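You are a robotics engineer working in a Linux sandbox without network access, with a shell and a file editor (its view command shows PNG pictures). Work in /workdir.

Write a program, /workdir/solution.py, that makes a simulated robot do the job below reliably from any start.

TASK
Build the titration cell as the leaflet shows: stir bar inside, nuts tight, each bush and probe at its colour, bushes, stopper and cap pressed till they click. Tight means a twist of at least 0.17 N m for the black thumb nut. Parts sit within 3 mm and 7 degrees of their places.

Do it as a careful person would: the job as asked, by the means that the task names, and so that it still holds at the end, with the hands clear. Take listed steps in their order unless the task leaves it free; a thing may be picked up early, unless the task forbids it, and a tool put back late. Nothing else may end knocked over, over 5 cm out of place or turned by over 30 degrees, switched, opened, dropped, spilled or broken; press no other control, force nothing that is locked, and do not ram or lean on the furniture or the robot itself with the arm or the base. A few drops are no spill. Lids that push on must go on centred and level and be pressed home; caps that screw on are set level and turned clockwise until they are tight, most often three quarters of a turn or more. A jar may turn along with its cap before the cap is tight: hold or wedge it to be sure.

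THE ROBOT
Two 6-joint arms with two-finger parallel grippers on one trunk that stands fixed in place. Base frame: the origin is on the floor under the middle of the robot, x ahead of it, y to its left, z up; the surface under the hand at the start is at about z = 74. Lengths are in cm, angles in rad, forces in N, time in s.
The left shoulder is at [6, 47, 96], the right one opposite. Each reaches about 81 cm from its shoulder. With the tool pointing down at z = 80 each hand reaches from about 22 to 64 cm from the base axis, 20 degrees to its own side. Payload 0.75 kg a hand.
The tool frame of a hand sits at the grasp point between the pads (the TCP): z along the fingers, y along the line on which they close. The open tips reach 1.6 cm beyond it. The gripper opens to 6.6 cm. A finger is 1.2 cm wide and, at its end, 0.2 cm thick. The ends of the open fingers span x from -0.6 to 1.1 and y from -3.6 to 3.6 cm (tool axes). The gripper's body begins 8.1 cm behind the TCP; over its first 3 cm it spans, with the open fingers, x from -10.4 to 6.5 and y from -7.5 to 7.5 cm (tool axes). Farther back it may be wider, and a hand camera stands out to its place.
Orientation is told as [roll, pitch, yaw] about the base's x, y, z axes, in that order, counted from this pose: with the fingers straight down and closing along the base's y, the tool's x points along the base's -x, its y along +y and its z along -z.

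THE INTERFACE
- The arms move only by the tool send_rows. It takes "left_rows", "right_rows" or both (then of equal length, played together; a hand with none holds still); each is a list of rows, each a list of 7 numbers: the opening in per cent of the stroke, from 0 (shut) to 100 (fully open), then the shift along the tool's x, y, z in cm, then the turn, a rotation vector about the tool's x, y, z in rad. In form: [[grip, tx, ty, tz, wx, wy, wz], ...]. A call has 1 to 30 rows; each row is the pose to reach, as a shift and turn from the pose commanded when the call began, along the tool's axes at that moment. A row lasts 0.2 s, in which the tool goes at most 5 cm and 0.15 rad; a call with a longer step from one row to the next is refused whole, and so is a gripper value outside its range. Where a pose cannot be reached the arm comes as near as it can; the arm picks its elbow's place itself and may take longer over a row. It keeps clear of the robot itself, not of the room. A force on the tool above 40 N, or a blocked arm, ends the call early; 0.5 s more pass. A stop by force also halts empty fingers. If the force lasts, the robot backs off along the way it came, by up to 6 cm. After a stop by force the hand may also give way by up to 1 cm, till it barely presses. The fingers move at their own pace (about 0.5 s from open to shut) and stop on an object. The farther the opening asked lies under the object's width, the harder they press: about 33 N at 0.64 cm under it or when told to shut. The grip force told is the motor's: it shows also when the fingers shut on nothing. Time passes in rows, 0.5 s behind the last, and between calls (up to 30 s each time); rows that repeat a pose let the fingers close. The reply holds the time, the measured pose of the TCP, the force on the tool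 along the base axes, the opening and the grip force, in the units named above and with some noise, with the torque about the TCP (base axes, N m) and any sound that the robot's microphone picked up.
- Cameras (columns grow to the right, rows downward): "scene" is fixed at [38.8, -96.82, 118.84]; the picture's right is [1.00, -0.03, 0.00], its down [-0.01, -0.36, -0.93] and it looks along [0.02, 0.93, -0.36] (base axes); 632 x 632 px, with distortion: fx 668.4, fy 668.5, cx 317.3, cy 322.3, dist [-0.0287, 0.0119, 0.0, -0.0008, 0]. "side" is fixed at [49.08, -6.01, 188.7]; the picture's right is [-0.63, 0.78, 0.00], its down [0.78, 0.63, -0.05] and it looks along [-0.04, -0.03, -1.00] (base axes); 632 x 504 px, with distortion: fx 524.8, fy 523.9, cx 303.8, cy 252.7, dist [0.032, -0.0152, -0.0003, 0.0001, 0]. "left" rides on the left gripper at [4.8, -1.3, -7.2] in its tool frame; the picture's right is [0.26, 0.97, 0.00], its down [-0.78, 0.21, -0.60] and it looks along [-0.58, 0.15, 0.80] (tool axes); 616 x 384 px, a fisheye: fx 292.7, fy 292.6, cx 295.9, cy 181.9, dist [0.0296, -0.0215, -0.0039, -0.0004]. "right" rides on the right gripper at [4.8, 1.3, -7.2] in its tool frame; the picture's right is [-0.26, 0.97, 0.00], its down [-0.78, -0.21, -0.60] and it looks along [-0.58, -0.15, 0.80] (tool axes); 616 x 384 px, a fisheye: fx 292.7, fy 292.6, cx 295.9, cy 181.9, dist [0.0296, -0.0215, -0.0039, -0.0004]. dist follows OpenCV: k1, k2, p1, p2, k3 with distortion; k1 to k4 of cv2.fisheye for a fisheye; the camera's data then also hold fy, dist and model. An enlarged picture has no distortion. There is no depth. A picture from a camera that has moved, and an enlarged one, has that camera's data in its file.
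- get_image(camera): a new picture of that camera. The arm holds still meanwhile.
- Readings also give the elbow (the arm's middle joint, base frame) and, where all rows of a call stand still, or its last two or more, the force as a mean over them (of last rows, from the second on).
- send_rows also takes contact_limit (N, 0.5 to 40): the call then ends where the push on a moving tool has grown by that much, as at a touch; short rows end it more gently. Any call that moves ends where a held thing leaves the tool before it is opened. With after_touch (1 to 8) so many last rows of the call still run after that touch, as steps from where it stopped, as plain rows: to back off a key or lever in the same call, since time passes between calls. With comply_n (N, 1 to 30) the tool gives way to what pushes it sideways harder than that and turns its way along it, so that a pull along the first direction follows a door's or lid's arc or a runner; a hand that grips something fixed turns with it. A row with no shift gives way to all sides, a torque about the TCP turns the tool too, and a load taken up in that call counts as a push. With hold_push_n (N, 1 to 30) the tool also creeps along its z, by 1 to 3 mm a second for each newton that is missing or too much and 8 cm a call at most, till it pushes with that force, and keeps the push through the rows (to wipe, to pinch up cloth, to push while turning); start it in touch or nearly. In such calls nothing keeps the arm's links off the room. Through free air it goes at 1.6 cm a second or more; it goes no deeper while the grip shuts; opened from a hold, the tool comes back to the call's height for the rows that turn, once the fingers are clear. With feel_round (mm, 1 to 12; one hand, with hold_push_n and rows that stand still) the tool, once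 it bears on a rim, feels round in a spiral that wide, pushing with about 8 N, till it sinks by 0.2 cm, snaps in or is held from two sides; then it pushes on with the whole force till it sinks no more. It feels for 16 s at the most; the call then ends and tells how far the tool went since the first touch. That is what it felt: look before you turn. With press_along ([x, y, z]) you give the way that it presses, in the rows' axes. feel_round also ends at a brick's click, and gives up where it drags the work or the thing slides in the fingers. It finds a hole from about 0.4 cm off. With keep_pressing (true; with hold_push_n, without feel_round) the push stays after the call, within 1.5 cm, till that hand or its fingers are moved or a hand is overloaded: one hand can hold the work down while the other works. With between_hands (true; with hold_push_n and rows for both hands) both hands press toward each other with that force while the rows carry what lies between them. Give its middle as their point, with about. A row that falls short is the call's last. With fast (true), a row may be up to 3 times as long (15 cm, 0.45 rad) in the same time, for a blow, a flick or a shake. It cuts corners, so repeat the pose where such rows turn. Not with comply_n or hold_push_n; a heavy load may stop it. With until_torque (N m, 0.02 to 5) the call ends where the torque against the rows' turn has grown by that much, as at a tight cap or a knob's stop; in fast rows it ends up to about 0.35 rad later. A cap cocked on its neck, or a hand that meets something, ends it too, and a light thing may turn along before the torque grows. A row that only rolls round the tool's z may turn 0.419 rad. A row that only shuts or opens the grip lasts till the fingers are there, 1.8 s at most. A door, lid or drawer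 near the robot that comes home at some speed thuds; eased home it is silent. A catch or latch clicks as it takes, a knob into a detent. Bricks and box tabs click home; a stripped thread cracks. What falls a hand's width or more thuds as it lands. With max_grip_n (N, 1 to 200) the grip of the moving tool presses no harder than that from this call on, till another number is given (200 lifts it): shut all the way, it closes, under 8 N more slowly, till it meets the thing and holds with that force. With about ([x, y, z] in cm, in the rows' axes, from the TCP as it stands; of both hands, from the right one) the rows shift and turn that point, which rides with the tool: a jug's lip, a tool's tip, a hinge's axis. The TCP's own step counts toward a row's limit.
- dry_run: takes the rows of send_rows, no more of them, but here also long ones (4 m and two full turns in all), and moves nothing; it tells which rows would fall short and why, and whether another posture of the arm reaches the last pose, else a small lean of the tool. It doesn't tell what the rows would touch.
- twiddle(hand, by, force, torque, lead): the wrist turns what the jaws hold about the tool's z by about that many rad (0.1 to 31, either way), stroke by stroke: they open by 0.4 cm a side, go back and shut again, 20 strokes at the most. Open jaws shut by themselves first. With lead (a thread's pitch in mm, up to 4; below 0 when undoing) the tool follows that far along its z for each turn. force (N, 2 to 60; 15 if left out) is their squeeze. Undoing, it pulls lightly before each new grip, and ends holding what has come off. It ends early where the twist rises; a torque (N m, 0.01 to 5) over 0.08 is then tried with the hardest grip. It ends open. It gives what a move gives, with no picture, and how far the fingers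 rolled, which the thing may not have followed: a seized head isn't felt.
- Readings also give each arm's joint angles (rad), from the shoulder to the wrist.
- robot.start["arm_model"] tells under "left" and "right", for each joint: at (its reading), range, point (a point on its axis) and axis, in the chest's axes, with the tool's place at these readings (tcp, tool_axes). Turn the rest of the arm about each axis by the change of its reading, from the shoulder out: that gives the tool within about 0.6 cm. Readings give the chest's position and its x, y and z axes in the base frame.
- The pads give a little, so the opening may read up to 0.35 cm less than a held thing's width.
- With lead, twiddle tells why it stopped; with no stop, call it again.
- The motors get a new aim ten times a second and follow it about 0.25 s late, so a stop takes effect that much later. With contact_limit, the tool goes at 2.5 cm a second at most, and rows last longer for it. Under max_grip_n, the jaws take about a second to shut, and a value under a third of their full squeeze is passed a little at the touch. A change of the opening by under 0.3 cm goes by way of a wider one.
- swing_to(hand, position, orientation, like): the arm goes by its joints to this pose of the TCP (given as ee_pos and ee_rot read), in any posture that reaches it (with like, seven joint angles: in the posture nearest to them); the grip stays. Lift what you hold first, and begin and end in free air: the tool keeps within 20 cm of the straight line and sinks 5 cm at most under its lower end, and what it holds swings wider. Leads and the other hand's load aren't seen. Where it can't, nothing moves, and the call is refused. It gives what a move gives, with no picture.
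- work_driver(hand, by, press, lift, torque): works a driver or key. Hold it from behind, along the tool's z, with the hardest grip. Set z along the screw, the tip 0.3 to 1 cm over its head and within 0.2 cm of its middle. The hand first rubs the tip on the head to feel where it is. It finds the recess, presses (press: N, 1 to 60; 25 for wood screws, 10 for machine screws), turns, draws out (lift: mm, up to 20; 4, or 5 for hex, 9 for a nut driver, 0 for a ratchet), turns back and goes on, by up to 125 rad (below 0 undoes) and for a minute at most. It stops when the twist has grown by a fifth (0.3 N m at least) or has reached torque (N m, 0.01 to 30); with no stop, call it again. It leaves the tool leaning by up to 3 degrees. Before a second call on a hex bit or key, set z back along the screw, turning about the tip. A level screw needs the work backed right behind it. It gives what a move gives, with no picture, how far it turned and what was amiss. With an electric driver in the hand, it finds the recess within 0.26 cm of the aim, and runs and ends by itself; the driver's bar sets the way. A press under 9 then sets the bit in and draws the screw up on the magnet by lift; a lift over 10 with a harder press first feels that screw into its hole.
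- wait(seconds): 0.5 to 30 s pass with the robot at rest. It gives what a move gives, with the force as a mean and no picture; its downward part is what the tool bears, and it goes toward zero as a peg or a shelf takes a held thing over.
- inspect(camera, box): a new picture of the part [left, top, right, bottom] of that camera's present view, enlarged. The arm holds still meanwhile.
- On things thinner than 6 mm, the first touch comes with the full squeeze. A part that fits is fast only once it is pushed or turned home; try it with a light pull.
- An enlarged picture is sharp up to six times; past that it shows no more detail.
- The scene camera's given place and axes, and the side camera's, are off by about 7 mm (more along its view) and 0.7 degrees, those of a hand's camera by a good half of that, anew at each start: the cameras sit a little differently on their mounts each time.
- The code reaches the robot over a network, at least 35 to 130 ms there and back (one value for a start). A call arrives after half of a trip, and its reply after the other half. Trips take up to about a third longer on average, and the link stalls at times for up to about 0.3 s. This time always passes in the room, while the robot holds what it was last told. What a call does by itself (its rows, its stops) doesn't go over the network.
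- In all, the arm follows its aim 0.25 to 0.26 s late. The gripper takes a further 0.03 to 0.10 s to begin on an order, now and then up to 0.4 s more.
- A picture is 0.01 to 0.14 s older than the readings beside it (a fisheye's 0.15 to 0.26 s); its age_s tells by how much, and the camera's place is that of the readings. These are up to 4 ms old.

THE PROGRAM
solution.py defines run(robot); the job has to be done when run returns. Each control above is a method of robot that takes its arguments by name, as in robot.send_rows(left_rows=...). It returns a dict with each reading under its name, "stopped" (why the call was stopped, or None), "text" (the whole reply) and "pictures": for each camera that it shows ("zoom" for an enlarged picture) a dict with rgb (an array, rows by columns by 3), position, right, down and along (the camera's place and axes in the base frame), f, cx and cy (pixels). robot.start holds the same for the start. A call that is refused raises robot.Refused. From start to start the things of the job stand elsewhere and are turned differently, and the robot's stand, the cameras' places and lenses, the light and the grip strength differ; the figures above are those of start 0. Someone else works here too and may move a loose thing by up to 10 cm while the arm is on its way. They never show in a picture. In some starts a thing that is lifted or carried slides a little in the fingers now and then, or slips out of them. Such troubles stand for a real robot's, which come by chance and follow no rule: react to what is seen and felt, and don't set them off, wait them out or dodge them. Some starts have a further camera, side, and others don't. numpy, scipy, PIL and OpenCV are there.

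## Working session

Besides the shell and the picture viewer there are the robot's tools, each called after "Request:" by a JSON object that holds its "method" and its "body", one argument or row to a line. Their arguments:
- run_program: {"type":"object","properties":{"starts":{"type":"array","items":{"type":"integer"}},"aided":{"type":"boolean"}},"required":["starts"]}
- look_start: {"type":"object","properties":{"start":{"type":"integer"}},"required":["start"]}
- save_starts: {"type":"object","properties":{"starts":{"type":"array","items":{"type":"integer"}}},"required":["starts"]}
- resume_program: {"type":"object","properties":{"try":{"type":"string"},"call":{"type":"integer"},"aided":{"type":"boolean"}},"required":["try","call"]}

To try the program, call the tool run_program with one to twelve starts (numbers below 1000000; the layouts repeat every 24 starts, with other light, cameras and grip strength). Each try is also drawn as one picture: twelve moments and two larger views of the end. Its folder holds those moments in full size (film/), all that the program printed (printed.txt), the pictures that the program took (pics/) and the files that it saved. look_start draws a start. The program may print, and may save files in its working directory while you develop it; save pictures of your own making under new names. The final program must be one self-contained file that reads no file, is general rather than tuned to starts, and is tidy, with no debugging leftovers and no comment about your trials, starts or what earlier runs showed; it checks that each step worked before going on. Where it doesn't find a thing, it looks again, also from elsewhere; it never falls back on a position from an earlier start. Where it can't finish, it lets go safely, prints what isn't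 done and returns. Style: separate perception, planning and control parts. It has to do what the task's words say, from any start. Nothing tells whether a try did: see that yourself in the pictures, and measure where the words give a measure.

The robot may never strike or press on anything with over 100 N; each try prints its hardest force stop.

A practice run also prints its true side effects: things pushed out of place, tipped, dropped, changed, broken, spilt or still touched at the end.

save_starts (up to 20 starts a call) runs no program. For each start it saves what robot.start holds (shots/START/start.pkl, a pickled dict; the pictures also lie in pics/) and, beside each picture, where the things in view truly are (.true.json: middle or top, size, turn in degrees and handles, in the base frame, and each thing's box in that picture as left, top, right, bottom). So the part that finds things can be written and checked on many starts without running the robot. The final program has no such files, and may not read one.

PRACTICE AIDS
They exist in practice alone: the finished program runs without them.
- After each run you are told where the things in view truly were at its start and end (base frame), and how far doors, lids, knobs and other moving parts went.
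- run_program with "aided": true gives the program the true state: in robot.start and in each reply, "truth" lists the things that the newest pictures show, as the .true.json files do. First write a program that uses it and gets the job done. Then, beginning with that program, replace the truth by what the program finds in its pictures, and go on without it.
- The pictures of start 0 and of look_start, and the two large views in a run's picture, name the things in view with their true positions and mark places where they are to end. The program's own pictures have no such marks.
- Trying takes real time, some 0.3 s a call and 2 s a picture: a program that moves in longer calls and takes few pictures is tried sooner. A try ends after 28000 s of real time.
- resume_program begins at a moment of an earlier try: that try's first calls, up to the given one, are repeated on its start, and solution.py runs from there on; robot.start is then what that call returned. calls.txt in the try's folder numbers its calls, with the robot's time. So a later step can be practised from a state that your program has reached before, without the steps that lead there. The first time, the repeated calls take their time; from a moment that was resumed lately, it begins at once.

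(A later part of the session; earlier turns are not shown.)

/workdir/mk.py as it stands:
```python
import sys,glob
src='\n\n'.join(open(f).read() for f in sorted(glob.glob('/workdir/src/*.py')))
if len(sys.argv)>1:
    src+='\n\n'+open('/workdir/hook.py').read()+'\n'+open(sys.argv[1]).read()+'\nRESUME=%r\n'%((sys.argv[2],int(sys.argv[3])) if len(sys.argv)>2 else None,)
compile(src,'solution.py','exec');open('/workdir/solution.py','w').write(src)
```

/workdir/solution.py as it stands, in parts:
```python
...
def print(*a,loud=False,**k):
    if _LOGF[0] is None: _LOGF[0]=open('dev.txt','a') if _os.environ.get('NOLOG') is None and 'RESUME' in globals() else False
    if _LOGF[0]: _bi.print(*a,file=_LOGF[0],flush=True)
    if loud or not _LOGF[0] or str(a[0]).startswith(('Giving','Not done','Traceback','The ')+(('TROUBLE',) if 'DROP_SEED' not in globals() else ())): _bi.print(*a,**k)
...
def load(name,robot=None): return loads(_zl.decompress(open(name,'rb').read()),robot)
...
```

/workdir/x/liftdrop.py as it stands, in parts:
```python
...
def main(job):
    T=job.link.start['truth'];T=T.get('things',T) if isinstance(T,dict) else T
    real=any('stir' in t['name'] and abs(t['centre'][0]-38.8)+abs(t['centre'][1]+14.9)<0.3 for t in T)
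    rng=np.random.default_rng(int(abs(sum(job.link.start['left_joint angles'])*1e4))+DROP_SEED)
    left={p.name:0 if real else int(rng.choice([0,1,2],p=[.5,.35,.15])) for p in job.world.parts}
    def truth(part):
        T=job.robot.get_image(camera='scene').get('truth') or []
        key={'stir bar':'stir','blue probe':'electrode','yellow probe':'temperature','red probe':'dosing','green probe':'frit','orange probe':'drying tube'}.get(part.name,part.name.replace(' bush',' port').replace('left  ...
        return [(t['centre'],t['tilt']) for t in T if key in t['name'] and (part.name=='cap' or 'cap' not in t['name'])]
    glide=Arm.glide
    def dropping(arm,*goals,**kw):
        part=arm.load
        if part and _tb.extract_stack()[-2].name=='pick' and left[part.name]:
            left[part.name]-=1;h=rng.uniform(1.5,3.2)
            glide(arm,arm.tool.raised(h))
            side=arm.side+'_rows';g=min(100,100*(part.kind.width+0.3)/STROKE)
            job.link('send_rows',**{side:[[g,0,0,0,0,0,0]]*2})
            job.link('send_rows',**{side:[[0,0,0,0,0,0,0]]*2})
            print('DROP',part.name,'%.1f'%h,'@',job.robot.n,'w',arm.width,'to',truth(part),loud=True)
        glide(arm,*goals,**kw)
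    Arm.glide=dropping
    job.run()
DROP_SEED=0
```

Request:
{"method": "run_program", "body": {
  "starts": [284,287,265,270,276,273],
  "aided": true
}}

```text
start 284: the program ran to its end; ended at 230 s after 179 calls; force stops 0; side effects: none; picture: runs/054_start284/film.png
truly, at the start (base frame, cm): long stir bar middle [42.2, 1.4, 74.5], turned -66.0 degrees; cell lid middle [61.1, 18.4, 75.5], turned -90.0 degrees; blue electrode middle [57.4, -27.8, 79.8], turned -73.0 degrees; yellow temperature probe middle [51.9, -26.9, 79.4], turned -73.0 degrees; red dosing tip middle [53.4, -31.7, 79.6], turned -73.0 degrees; green gas frit middle [55.9, -23.1, 79.4], turned -73.0 degrees; orange drying tube middle [58.9, -32.6, 81.3], turned -73.0 degrees; black thumb nut middle [38.2, 24.2, 74.7], turned -157.0 degrees; black thumb nut middle [41.2, 16.5, 74.7], turned -132.0 degrees; blue port bush middle [34.2, 11.3, 75.1], turned -148.0 degrees; yellow port bush middle [52.7, 8.1, 75.1], turned 115.0 degrees; red port bush middle [40.1, -9.1, 75.1], turned -75.0 degrees; green port bush middle [44.6, -32.0, 75.1], turned 34.0 degrees; orange port bush middle [44.3, 9.1, 75.1], turned 135.0 degrees; orange drying tube cap middle [34.6, -27.6, 74.6], turned 13.0 degrees; purple stopper middle [31.9, -19.7, 75.5], turned 26.0 degrees
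truly, at the end (base frame, cm): long stir bar middle [44.4, 0.8, 74.5], turned -1.0 degrees; cell lid middle [61.1, 18.4, 75.5], turned -90.0 degrees; blue electrode middle [57.4, -27.8, 79.8], turned -73.0 degrees; yellow temperature probe middle [51.9, -26.9, 79.4], turned -73.0 degrees; red dosing tip middle [53.4, -31.7, 79.6], turned -73.0 degrees; green gas frit middle [55.9, -23.1, 79.4], turned -73.0 degrees; orange drying tube middle [58.9, -32.6, 81.3], turned -73.0 degrees; black thumb nut middle [38.2, 24.2, 74.7], turned -157.0 degrees; black thumb nut middle [41.2, 16.5, 74.7], turned -132.0 degrees; blue port bush middle [34.2, 11.3, 75.1], turned -148.0 degrees; yellow port bush middle [52.7, 8.1, 75.1], turned 115.0 degrees; red port bush middle [40.1, -9.1, 75.1], turned -75.0 degrees; green port bush middle [54.2, 25.2, 75.1], turned -58.0 degrees; orange port bush middle [44.3, 9.1, 75.1], turned 135.0 degrees; orange drying tube cap middle [34.6, -27.6, 74.6], turned 13.0 degrees; purple stopper middle [31.9, -19.7, 75.5], turned 26.0 degrees
SET green bush pointing [([38.6, -18.9, 74.9], 90)] block
  found [ 38.79 -18.91  74.99] gap -0.2
  picked WAYOUT 1.85
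  picked route 1.85
  FREE [([54.2, 25.2, 75.1], 0)] [53.7  25.83 75.1 ]
no setup red bush
SET stir bar pointing [([44.4, 0.8, 74.5], 0)] cell
  found [44.43  1.05 74.48] gap 0.7
  FREE [([44.4, 0.8, 74.5], 0)] [44.43  1.05 74.48]
end 174 t=317 12:11:28

start 287: the program ran to its end; ended at 539 s after 376 calls; force stops 2, the hardest at 44 N; side effects: none; picture: runs/054_start287/film.png
truly, at the start (base frame, cm): long stir bar middle [28.2, 23.0, 74.5], turned 69.0 degrees; cell lid middle [49.6, 18.9, 75.5], turned 155.0 degrees; blue electrode middle [53.7, -22.6, 79.8], turned -64.0 degrees; yellow temperature probe middle [48.2, -22.5, 79.4], turned -64.0 degrees; red dosing tip middle [50.3, -27.0, 79.6], turned -64.0 degrees; green gas frit middle [51.6, -18.1, 79.4], turned -64.0 degrees; orange drying tube middle [55.9, -27.1, 81.3], turned -64.0 degrees; black thumb nut middle [23.7, 28.9, 74.7], turned 55.0 degrees; black thumb nut middle [34.7, 24.9, 74.7], turned 167.0 degrees; blue port bush middle [32.9, 33.2, 75.1], turned -131.0 degrees; yellow port bush middle [32.2, 11.1, 75.1], turned -148.0 degrees; red port bush middle [33.1, -7.8, 75.1], turned 128.0 degrees; green port bush middle [36.9, -18.6, 75.1], turned 163.0 degrees; orange port bush middle [26.1, 8.2, 75.1], turned 111.0 degrees; orange drying tube cap middle [25.0, -34.9, 74.6], turned 73.0 degrees; purple stopper middle [31.9, -12.2, 75.5], turned -140.0 degrees
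truly, at the end (base frame, cm): long stir bar middle [37.1, -20.0, 74.5], turned 35.0 degrees; cell lid middle [49.6, 18.9, 75.5], turned 155.0 degrees; blue electrode middle [53.7, -22.6, 79.8], turned -64.0 degrees; yellow temperature probe middle [48.2, -22.5, 79.4], turned -64.0 degrees; red dosing tip middle [50.3, -27.0, 79.6], turned -64.0 degrees; green gas frit middle [51.6, -18.1, 79.4], turned -64.0 degrees; orange drying tube middle [55.9, -27.1, 81.3], turned -64.0 degrees; black thumb nut middle [23.7, 28.9, 74.7], turned 55.0 degrees; black thumb nut middle [34.7, 24.9, 74.7], turned 167.0 degrees; blue port bush middle [32.9, 33.2, 75.1], turned -131.0 degrees; yellow port bush middle [32.2, 11.1, 75.1], turned -148.0 degrees; red port bush middle [40.8, 14.1, 75.1], turned 90.0 degrees; green port bush middle [25.8, -5.9, 75.1], turned 156.0 degrees; orange port bush middle [26.1, 8.2, 75.1], turned 111.0 degrees; orange drying tube cap middle [25.0, -34.9, 74.6], turned 73.0 degrees; purple stopper middle [31.9, -12.2, 75.5], turned -140.0 degrees
TROUBLE setup: moved
SET green bush pointing [([21.5, -16.7, 74.9], 90)] block
  found [ 21.56 -16.68  74.99] gap 3.4
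  picked route 1.89
  FREE [([25.8, -5.9, 75.1], 0)] [25.53 -5.81 75.1 ]
SET red bush parallel [([33.4, 5.8, 74.9], 90)] cell
  found [33.44  5.92 74.99] gap 2.1
  picked WAYOUT 2.19
  picked route 1.84
  FREE [([40.8, 14.1, 75.1], 0)] [40.53 14.19 75.1 ]
setup trouble stopped in row 19 (left hand): the force on the tool passed its limit at 40 N (the readings are from after the stop); the commanded pose is now the measured one
SET stir bar parallel [([35.1, 5.9, 74.5], 0)] cell
  found [35.25  6.01 74.48] gap 1.0
TROUBLE stopped in row 4 (right hand): the force on the tool passed its limit at 44 N (the readings are from after the stop); the commanded pose is now the measured one
  picked WAYOUT 3.31
  picked route 0.84
  FREE [([37.1, -20.0, 74.5], 0)] [ 36.87 -19.85  74.48]
end 321 t=666 12:11:56

start 265: the program ran to its end; ended at 385 s after 284 calls; force stops 0; side effects: none; picture: runs/054_start265/film.png
truly, at the start (base frame, cm): long stir bar middle [40.1, 7.7, 74.5], turned -5.0 degrees; cell lid middle [62.0, 27.3, 75.5], turned -108.0 degrees; blue electrode middle [66.1, -21.7, 79.8], turned -65.0 degrees; yellow temperature probe middle [60.5, -21.6, 79.4], turned -65.0 degrees; red dosing tip middle [62.6, -26.1, 79.6], turned -65.0 degrees; green gas frit middle [64.0, -17.2, 79.4], turned -65.0 degrees; orange drying tube middle [68.2, -26.3, 81.3], turned -65.0 degrees; black thumb nut middle [46.0, 22.6, 74.7], turned 32.0 degrees; black thumb nut middle [40.5, 17.8, 74.7], turned -144.0 degrees; blue port bush middle [40.1, 24.0, 75.1], turned 85.0 degrees; yellow port bush middle [47.7, -0.4, 75.1], turned -121.0 degrees; red port bush middle [41.2, -16.4, 75.1], turned 69.0 degrees; green port bush middle [46.1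, -32.3, 75.1], turned 150.0 degrees; orange port bush middle [46.3, 12.5, 75.1], turned 7.0 degrees; orange drying tube cap middle [40.2, -33.6, 74.6], turned -70.0 degrees; purple stopper middle [39.8, -7.9, 75.5], turned -158.0 degrees
truly, at the end (base frame, cm): long stir bar middle [41.3, 6.2, 74.5], turned 29.0 degrees; cell lid middle [62.0, 27.3, 75.5], turned -108.0 degrees; blue electrode middle [66.1, -21.7, 79.8], turned -65.0 degrees; yellow temperature probe middle [60.5, -21.6, 79.4], turned -65.0 degrees; red dosing tip middle [62.6, -26.1, 79.6], turned -65.0 degrees; green gas frit middle [64.0, -17.2, 79.4], turned -65.0 degrees; orange drying tube middle [68.2, -26.3, 81.3], turned -65.0 degrees; black thumb nut middle [46.0, 22.6, 74.7], turned 32.0 degrees; black thumb nut middle [40.5, 17.8, 74.7], turned -144.0 degrees; blue port bush middle [40.1, 24.0, 75.1], turned 85.0 degrees; yellow port bush middle [47.7, -0.4, 75.1], turned -121.0 degrees; red port bush middle [39.6, 0.7, 75.1], turned 124.0 degrees; green port bush middle [46.1, -32.3, 75.1], turned 150.0 degrees; orange port bush middle [50.0, 15.4, 75.1], turned 25.0 degrees; orange drying tube cap middle [40.2, -33.6, 74.6], turned -70.0 degrees; purple stopper middle [39.8, -7.9, 75.5], turned -158.0 degrees
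SET red bush parallel [([43.1, -18.1, 74.9], 90)] block
  found [ 43.21 -17.94  74.99] gap 0.9
  picked WAYOUT 2.18
  picked route 1.84
  picked route 1.88
  FREE [([39.6, 0.7, 75.1], 0)] [39.77  0.58 75.1 ]
SET orange bush pointing [([55.2, 8.5, 74.9], 90)] cell
  found [55.28  8.69 74.99] gap 2.9
  picked route 1.86
  FREE [([50.0, 15.4, 75.1], 0)] [49.77 15.58 75.1 ]
SET stir bar parallel [([55.3, 8.7, 74.5], 0)] cell
  found [55.34  8.81 74.48] gap 3.7
  picked route 0.81
  FREE [([41.3, 6.2, 74.5], 0)] [41.2   6.41 74.48]
end 274 t=461 12:11:27

start 270: the program ran to its end; ended at 359 s after 273 calls; force stops 0; side effects: none; picture: runs/054_start270/film.png
truly, at the start (base frame, cm): long stir bar middle [33.7, -16.7, 74.5], turned -125.0 degrees; cell lid middle [56.4, 10.8, 75.5], turned -102.0 degrees; blue electrode middle [58.3, -29.0, 79.8], turned -59.0 degrees; yellow temperature probe middle [52.7, -29.4, 79.4], turned -59.0 degrees; red dosing tip middle [55.3, -33.7, 79.6], turned -59.0 degrees; green gas frit middle [55.8, -24.7, 79.4], turned -59.0 degrees; orange drying tube middle [60.9, -33.3, 81.3], turned -59.0 degrees; black thumb nut middle [26.4, 20.2, 74.7], turned -103.0 degrees; black thumb nut middle [29.0, 6.2, 74.7], turned 3.0 degrees; blue port bush middle [46.2, 21.7, 75.1], turned 36.0 degrees; yellow port bush middle [34.4, 7.5, 75.1], turned 40.0 degrees; red port bush middle [37.2, -21.4, 75.1], turned 134.0 degrees; green port bush middle [44.4, -37.8, 75.1], turned -175.0 degrees; orange port bush middle [43.6, 7.1, 75.1], turned 114.0 degrees; orange drying tube cap middle [39.9, -29.0, 74.6], turned 19.0 degrees; purple stopper middle [38.7, -32.9, 75.5], turned 80.0 degrees
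truly, at the end (base frame, cm): long stir bar middle [33.7, -16.7, 74.5], turned -125.0 degrees; cell lid middle [56.4, 10.8, 75.5], turned -102.0 degrees; blue electrode middle [58.3, -29.0, 79.8], turned -59.0 degrees; yellow temperature probe middle [52.7, -29.4, 79.4], turned -59.0 degrees; red dosing tip middle [55.3, -33.7, 79.6], turned -59.0 degrees; green gas frit middle [55.8, -24.7, 79.4], turned -59.0 degrees; orange drying tube middle [60.9, -33.3, 81.3], turned -59.0 degrees; black thumb nut middle [26.4, 20.2, 74.7], turned -103.0 degrees; black thumb nut middle [29.0, 6.2, 74.7], turned 3.0 degrees; blue port bush middle [46.2, 21.7, 75.1], turned 36.0 degrees; yellow port bush middle [34.7, 1.9, 75.1], turned 67.0 degrees; red port bush middle [29.5, -12.8, 75.1], turned 94.0 degrees; green port bush middle [44.4, -37.8, 75.1], turned -175.0 degrees; orange port bush middle [43.6, 7.1, 75.1], turned 114.0 degrees; orange drying tube cap middle [39.9, -29.0, 74.6], turned 19.0 degrees; purple stopper middle [39.7, -4.0, 74.8], turned 90.0 degrees
SET red bush pointing [([33.4, -30.4, 74.9], 90)] block
  found [ 33.34 -30.38  74.99] gap 0.5
  picked route 1.79
  FREE [([29.5, -12.8, 75.1], 0)] [ 29.42 -13.06  75.1 ]
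SET yellow bush pointing [([40.0, -3.8, 74.9], 90)] cell
  found [39.92 -3.79 74.99] gap 0.8
  picked route 1.85
  FREE [([34.7, 1.9, 75.1], 0)] [34.42  1.94 75.1 ]
SET stopper pointing [([39.7, -4.0, 74.8], 90)] cell
  found [39.72 -3.97 74.79] gap 0.6
  FREE [([39.7, -4.0, 74.8], 90)] [39.72 -3.97 74.79]
end 261 t=433 12:11:28

start 276: the program ran to its end; ended at 356 s after 294 calls; force stops 1, the hardest at 40 N; side effects: none; picture: runs/054_start276/film.png
truly, at the start (base frame, cm): long stir bar middle [38.3, 19.4, 74.5], turned 76.0 degrees; cell lid middle [59.7, 28.4, 75.5], turned -97.0 degrees; blue electrode middle [66.0, -22.9, 79.8], turned -97.0 degrees; yellow temperature probe middle [61.3, -19.8, 79.4], turned -97.0 degrees; red dosing tip middle [60.8, -24.8, 79.6], turned -97.0 degrees; green gas frit middle [66.6, -17.9, 79.4], turned -97.0 degrees; orange drying tube middle [65.4, -27.9, 81.3], turned -97.0 degrees; black thumb nut middle [35.4, 24.5, 74.7], turned -22.0 degrees; black thumb nut middle [41.8, 10.7, 74.7], turned 125.0 degrees; blue port bush middle [33.6, 20.1, 75.1], turned -117.0 degrees; yellow port bush middle [47.3, 20.0, 75.1], turned -80.0 degrees; red port bush middle [39.3, -5.6, 75.1], turned -30.0 degrees; green port bush middle [54.7, -17.5, 75.1], turned -10.0 degrees; orange port bush middle [53.5, 14.9, 75.1], turned -163.0 degrees; orange drying tube cap middle [49.7, -17.4, 74.6], turned -10.0 degrees; purple stopper middle [37.0, 3.0, 75.5], turned 86.0 degrees
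truly, at the end (base frame, cm): long stir bar middle [44.3, 5.9, 74.5], turned 179.0 degrees; cell lid middle [59.7, 28.4, 75.5], turned -97.0 degrees; blue electrode middle [66.0, -22.9, 79.8], turned -97.0 degrees; yellow temperature probe middle [61.3, -19.8, 79.4], turned -97.0 degrees; red dosing tip middle [60.8, -24.8, 79.6], turned -97.0 degrees; green gas frit middle [66.6, -17.9, 79.4], turned -97.0 degrees; orange drying tube middle [65.4, -27.9, 81.3], turned -97.0 degrees; black thumb nut middle [35.4, 24.5, 74.7], turned -22.0 degrees; black thumb nut middle [41.8, 10.7, 74.7], turned 125.0 degrees; blue port bush middle [33.6, 20.1, 75.1], turned -117.0 degrees; yellow port bush middle [47.3, 20.0, 75.1], turned -80.0 degrees; red port bush middle [35.7, -5.9, 75.1], turned -25.0 degrees; green port bush middle [40.8, -0.6, 75.1], turned -70.0 degrees; orange port bush middle [53.5, 14.9, 75.1], turned -163.0 degrees; orange drying tube cap middle [49.7, -17.4, 74.6], turned -10.0 degrees; purple stopper middle [37.0, 3.0, 75.5], turned 86.0 degrees
SET red bush pointing [([38.3, -20.5, 74.9], 90)] block
  found [ 38.64 -20.02  74.99] gap 0.4
  picked route 1.85
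  FREE [([35.7, -5.9, 75.1], 0)] [35.73 -5.72 75.1 ]
setup trouble stopped in row 16 (right hand): the force on the tool passed its limit at 40 N (the readings are from after the stop); the commanded pose is now the measured one
SET green bush pointing [([44.3, -5.2, 74.9], 90)] cell
  found [44.41 -4.66 74.99] gap 1.2
  picked route 1.86
  picked route 1.84
  FREE [([40.8, -0.6, 75.1], 0)] [40.73 -0.72 75.1 ]
SET stir bar pointing [([44.3, 5.9, 74.5], 0)] cell
  found [44.29  6.32 74.48] gap 0.9
  FREE [([44.3, 5.9, 74.5], 0)] [44.29  6.32 74.48]
end 252 t=422 12:11:56

start 273: the program ran to its end; ended at 376 s after 304 calls; force stops 0; side effects: none; picture: runs/054_start273/film.png
truly, at the start (base frame, cm): long stir bar middle [42.4, 4.5, 74.5], turned -139.0 degrees; cell lid middle [59.8, 23.2, 75.5], turned -74.0 degrees; blue electrode middle [64.2, -26.2, 79.8], turned -95.0 degrees; yellow temperature probe middle [59.4, -23.3, 79.4], turned -95.0 degrees; red dosing tip middle [59.0, -28.3, 79.6], turned -95.0 degrees; green gas frit middle [64.6, -21.2, 79.4], turned -95.0 degrees; orange drying tube middle [63.8, -31.2, 81.3], turned -95.0 degrees; black thumb nut middle [42.8, 25.3, 74.7], turned 170.0 degrees; black thumb nut middle [38.6, 18.7, 74.7], turned -63.0 degrees; blue port bush middle [36.7, 28.6, 75.1], turned -164.0 degrees; yellow port bush middle [37.2, 7.8, 75.1], turned -65.0 degrees; red port bush middle [40.7, -3.7, 75.1], turned 112.0 degrees; green port bush middle [60.2, -38.5, 75.1], turned 71.0 degrees; orange port bush middle [36.1, 3.5, 75.1], turned 57.0 degrees; orange drying tube cap middle [33.0, -24.0, 74.6], turned -32.0 degrees; purple stopper middle [34.4, -12.4, 75.5], turned 73.0 degrees
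truly, at the end (base frame, cm): long stir bar middle [42.4, 4.5, 74.5], turned -139.0 degrees; cell lid middle [59.8, 23.2, 75.5], turned -74.0 degrees; blue electrode middle [64.2, -26.2, 79.8], turned -95.0 degrees; yellow temperature probe middle [59.4, -23.3, 79.4], turned -95.0 degrees; red dosing tip middle [59.0, -28.3, 79.6], turned -95.0 degrees; green gas frit middle [64.6, -21.2, 79.4], turned -95.0 degrees; orange drying tube middle [63.8, -31.2, 81.3], turned -95.0 degrees; black thumb nut middle [42.8, 25.3, 74.7], turned 170.0 degrees; black thumb nut middle [38.6, 18.7, 74.7], turned -63.0 degrees; blue port bush middle [36.7, 28.6, 75.1], turned -164.0 degrees; yellow port bush middle [50.1, 26.8, 75.1], turned 123.0 degrees; red port bush middle [39.6, -3.5, 75.1], turned 104.0 degrees; green port bush middle [60.2, -38.5, 75.1], turned 71.0 degrees; orange port bush middle [36.1, 3.5, 75.1], turned 57.0 degrees; orange drying tube cap middle [33.0, -24.0, 74.6], turned -32.0 degrees; purple stopper middle [34.4, -12.4, 75.5], turned 73.0 degrees
SET red bush parallel [([38.3, -20.7, 74.9], 90)] block
  found [ 38.91 -20.57  74.99] gap 0.9
  picked WAYOUT 2.2
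  picked route 1.84
  picked route 1.86
  FREE [([39.6, -3.5, 75.1], 0)] [39.89 -3.23 75.1 ]
SET yellow bush parallel [([50.0, 10.9, 74.9], 90)] cell
  found [50.39 11.22 74.99] gap 0.8
  picked WAYOUT 2.18
  picked route 1.87
  picked route 1.81
  FREE [([50.1, 26.8, 75.1], 0)] [49.89 26.77 75.1 ]
no setup stopper
end 263 t=466 12:11:29
```

```bash
cd /workdir && export OMP_NUM_THREADS=1 && cp bak/solution_final_048.py solution.py; grep -A40 "SET stir" runs/054_start287/dev.txt | cut -c1-150; cat > t101.py <<'EOF'
from dev import *
L=pickle.load(open('runs/054_start287/log.pkl','rb'))
k=[i for i,e in enumerate(L) if e.get('r',{}).get('stopped')][-1]
for e in L[k-8:k+14]:
    if 'refused' in e: print(e['n'],e['name'],e['refused'][:60]);continue
    r=e['r'];print(e['n'],e['name'],e['where'][-5:-1],np.array(r.get('right_joint angles',[])),np.array(r.get('right_ee_pos',[])),np.array(r.get('right_ee_rot',[])),r.get('right_ft_force'),r.get('right_gripper_width'),'STOP' if r['stopped'] else '')
print(L[k]['r']['text'][:600])
EOF
python3 t101.py
```

```text
SET stir bar parallel [([35.1, 5.9, 74.5], 0)] cell
  finding stir bar [33.91  6.1 ]
    match stir bar 1.01@35.3,6.0,74.5
  found [35.25  6.01 74.48] gap 1.0
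leg stir bar [('right', 30, np.float64(8.1))]
  spot#8 stir bar 0.98
  STOP 278 send_rows stopped in row 4 (right hand): the force on the tool passed its limit at 44 N (the reading
TROUBLE stopped in row 4 (right hand): the force on the tool passed its limit at 44 N (the readings are from after the stop); the commanded pose is no
Trying again: stopped in row 4 (right hand): the force on the tool passed its limit at 44 N (the readings are from after the stop); the commanded pose
leg stir bar [('right', 30, np.float64(12.7))]
  spot#9 stir bar 0.98
   grip 3.31 [ 0.03   0.05   0.122  0.001 -0.002 -0.004]
  picked WAYOUT 3.31
  moved [([39.5, -19.8, 74.5], 0)] meant [ 39.57 -19.47  74.48]
leg stir bar [('right', 0, np.float64(3.4)), ('right', 10, np.float64(6.6))]
  spot#10 stir bar 1.0
   grip 0.84 [-0.073 -0.087 -0.135  0.    -0.     0.   ]
  picked route 0.84
  moved [([37.1, -20.0, 74.5], 0)] meant [ 36.87 -19.85  74.48]
  FREE [([37.1, -20.0, 74.5], 0)] [ 36.87 -19.85  74.48]
end 321 t=666 12:11:56
270 send_rows ['travel', 'cross', 'track', 'send'] [ 0.83 -0.37  0.    2.44  0.48  0.15 -0.6 ] [ 29.99 -18.52 100.07] [-0.11 -0.94  1.05] [0.6, 0.4, 0.0] 2.77 
271 get_image ['out', 'find', 'look_from', 'take'] [] [] [] None None 
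272 swing_to ['stand_by', 'travel', 'cross', 'swing'] [ 0.83 -0.37  0.    2.44  0.48  0.15 -0.6 ] [ 29.99 -18.52 100.08] [-0.11 -0.94  1.05] [-0.5, -0.5, 0.4] 2.77 
273 send_rows ['travel', 'cross', 'track', 'send'] [ 0.83 -0.37  0.    2.44  0.48  0.15 -0.6 ] [ 29.99 -18.52 100.08] [-0.11 -0.94  1.05] [0.1, -0.4, -0.6] 2.77 
274 swing_to ['reach', 'travel', 'cross', 'swing'] [ 1.22  0.8   0.    0.99 -0.53  1.15  1.17] [35.1   5.83 89.04] [-0.07 -0.54  0.24] [-6.9, -18.4, -0.9] 2.77 
275 send_rows ['travel', 'cross', 'track', 'send'] [ 1.22  0.94  0.    1.06 -0.6   0.97  1.29] [35.05  5.89 79.24] [-0.07 -0.54  0.25] [-1.1, -4.9, 3.7] 2.77 
276 send_rows ['pick', 'approach', 'open_to', 'send'] [ 1.22  0.94  0.    1.06 -0.6   0.97  1.29] [35.06  6.01 79.2 ] [-0.07 -0.54  0.25] [2.0, 6.8, 1.6] 4.37 
277 inspect ['pick', 'approach', 'spot', 'zoom'] [] [] [] None None 
278 send_rows ['grasp', 'glide', 'track', 'send'] [ 1.23  0.96  0.    1.04 -0.61  0.98  1.32] [35.06  6.1  79.01] [-0.07 -0.55  0.24] [1.4, 8.5, 3.1] 4.55 STOP
279 wait ['run', 'main', 'persist', 'take_stock'] [ 1.23  0.95  0.    1.04 -0.61  0.96  1.31] [34.94  6.41 79.03] [-0.06 -0.56  0.25] [2.7, 9.2, -0.2] 4.72 
280 send_rows ['travel', 'cross', 'track', 'send'] [ 1.23  0.81  0.    0.97 -0.53  1.15  1.16] [34.87  6.33 88.77] [-0.07 -0.54  0.26] [0.8, -0.8, -7.4] 4.42 
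281 swing_to ['reach', 'travel', 'cross', 'swing'] [ 1.23  0.81  0.    0.97 -0.53  1.15  1.16] [34.91  6.15 89.17] [-0.06 -0.54  0.25] [7.9, 22.0, -2.0] 4.42 
282 send_rows ['travel', 'cross', 'track', 'send'] [ 1.23  0.94  0.    1.05 -0.59  0.97  1.28] [34.94  6.23 79.53] [-0.07 -0.54  0.26] [0.8, 3.8, 4.4] 4.42 
283 send_rows ['pick', 'approach', 'open_to', 'send'] [ 1.23  0.94  0.    1.05 -0.59  0.97  1.28] [34.94  6.21 79.5 ] [-0.07 -0.54  0.26] [1.5, 2.7, 2.9] 4.42 
284 inspect ['pick', 'approach', 'spot', 'zoom'] [] [] [] None None 
285 send_rows ['grasp', 'glide', 'track', 'send'] [ 1.23  1.    0.    1.05 -0.62  0.91  1.33] [34.92  6.43 76.27] [-0.06 -0.55  0.26] [-3.4, -9.4, 3.8] 4.42 
286 send_rows ['grasp', 'settle', 'track', 'send'] [ 1.23  1.    0.    1.05 -0.61  0.92  1.32] [34.93  6.34 76.26] [-0.06 -0.54  0.26] [1.3, 1.3, -2.1] 4.52 
287 send_rows ['grasp', 'settle', 'track', 'send'] [ 1.22  1.    0.    1.04 -0.6   0.92  1.31] [34.92  6.3  76.25] [-0.06 -0.53  0.26] [0.9, 3.6, 0.2] 4.45 
288 send_rows ['grasp', 'settle', 'track', 'send'] [ 1.22  1.    0.    1.04 -0.59  0.92  1.3 ] [34.93  6.29 76.25] [-0.06 -0.53  0.26] [2.7, 9.8, -1.5] 4.44 
289 send_rows ['grasp', 'settle', 'track', 'send'] [ 1.22  1.    0.    1.05 -0.61  0.91  1.32] [35.04  6.27 76.24] [-0.06 -0.54  0.26] [3.5, 14.1, 0.0] 4.44 
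290 send_rows ['grasp', 'settle', 'track', 'send'] [ 1.22  1.    0.    1.05 -0.61  0.91  1.32] [35.04  6.16 76.26] [-0.06 -0.54  0.25] [0.8, 3.8, -2.4] 4.44 
291 send_rows ['pick', 'grasp', 'shut', 'send'] [ 1.22  1.    0.    1.05 -0.61  0.92  1.32] [35.03  6.11 76.25] [-0.06 -0.54  0.25] [1.8, 6.7, 0.3] 3.31 
time: 427.0
left_ee_pos: [29.67, 19.29, 100.16]
left_ee_rot: [0.057, -0.951, -0.974]
left_ft_force: [0.0, -0.7, 1.6]
left_wrist_torque: [0.13, 0.03, -0.04]
left_gripper_width: 6.6
left_gripper_force: 0.0
left_joint angles: [0.833, -0.401, 0.0, 2.464, 0.414, 0.14, -0.492]
left_elbow: [1.98, 51.74, 126.08]
right_ee_pos: [35.06, 6.1, 79.01]
right_ee_rot: [-0.072, -0.553, 0.239]
right_ft_force: [1.4, 8.5, 3.1]
right_wrist_torque: [-0.11, -0.12, -0.11]
right_gripper_width: 4.55
right_gripper_force: 4.0
right_joint angles: [1.229, 0.956, 0.0, 1.044, -0.613, 0.977, 1.318]
right_elbow: [15.52, -20.72,
```

```bash
cd /workdir && sed -i 's/^DROP_SEED=0/DROP_SEED=1/; s/p=\[.5,.35,.15\]/p=[.62,.3,.08]/' x/liftdrop.py && sed -i "s/'to',truth(part),loud=True)/'to',truth(part))/" x/liftdrop.py && python3 mk.py x/liftdrop.py && df -h /workdir | tail -1
```

```text
/dev/vda        252G   13G   69G  16% /
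```

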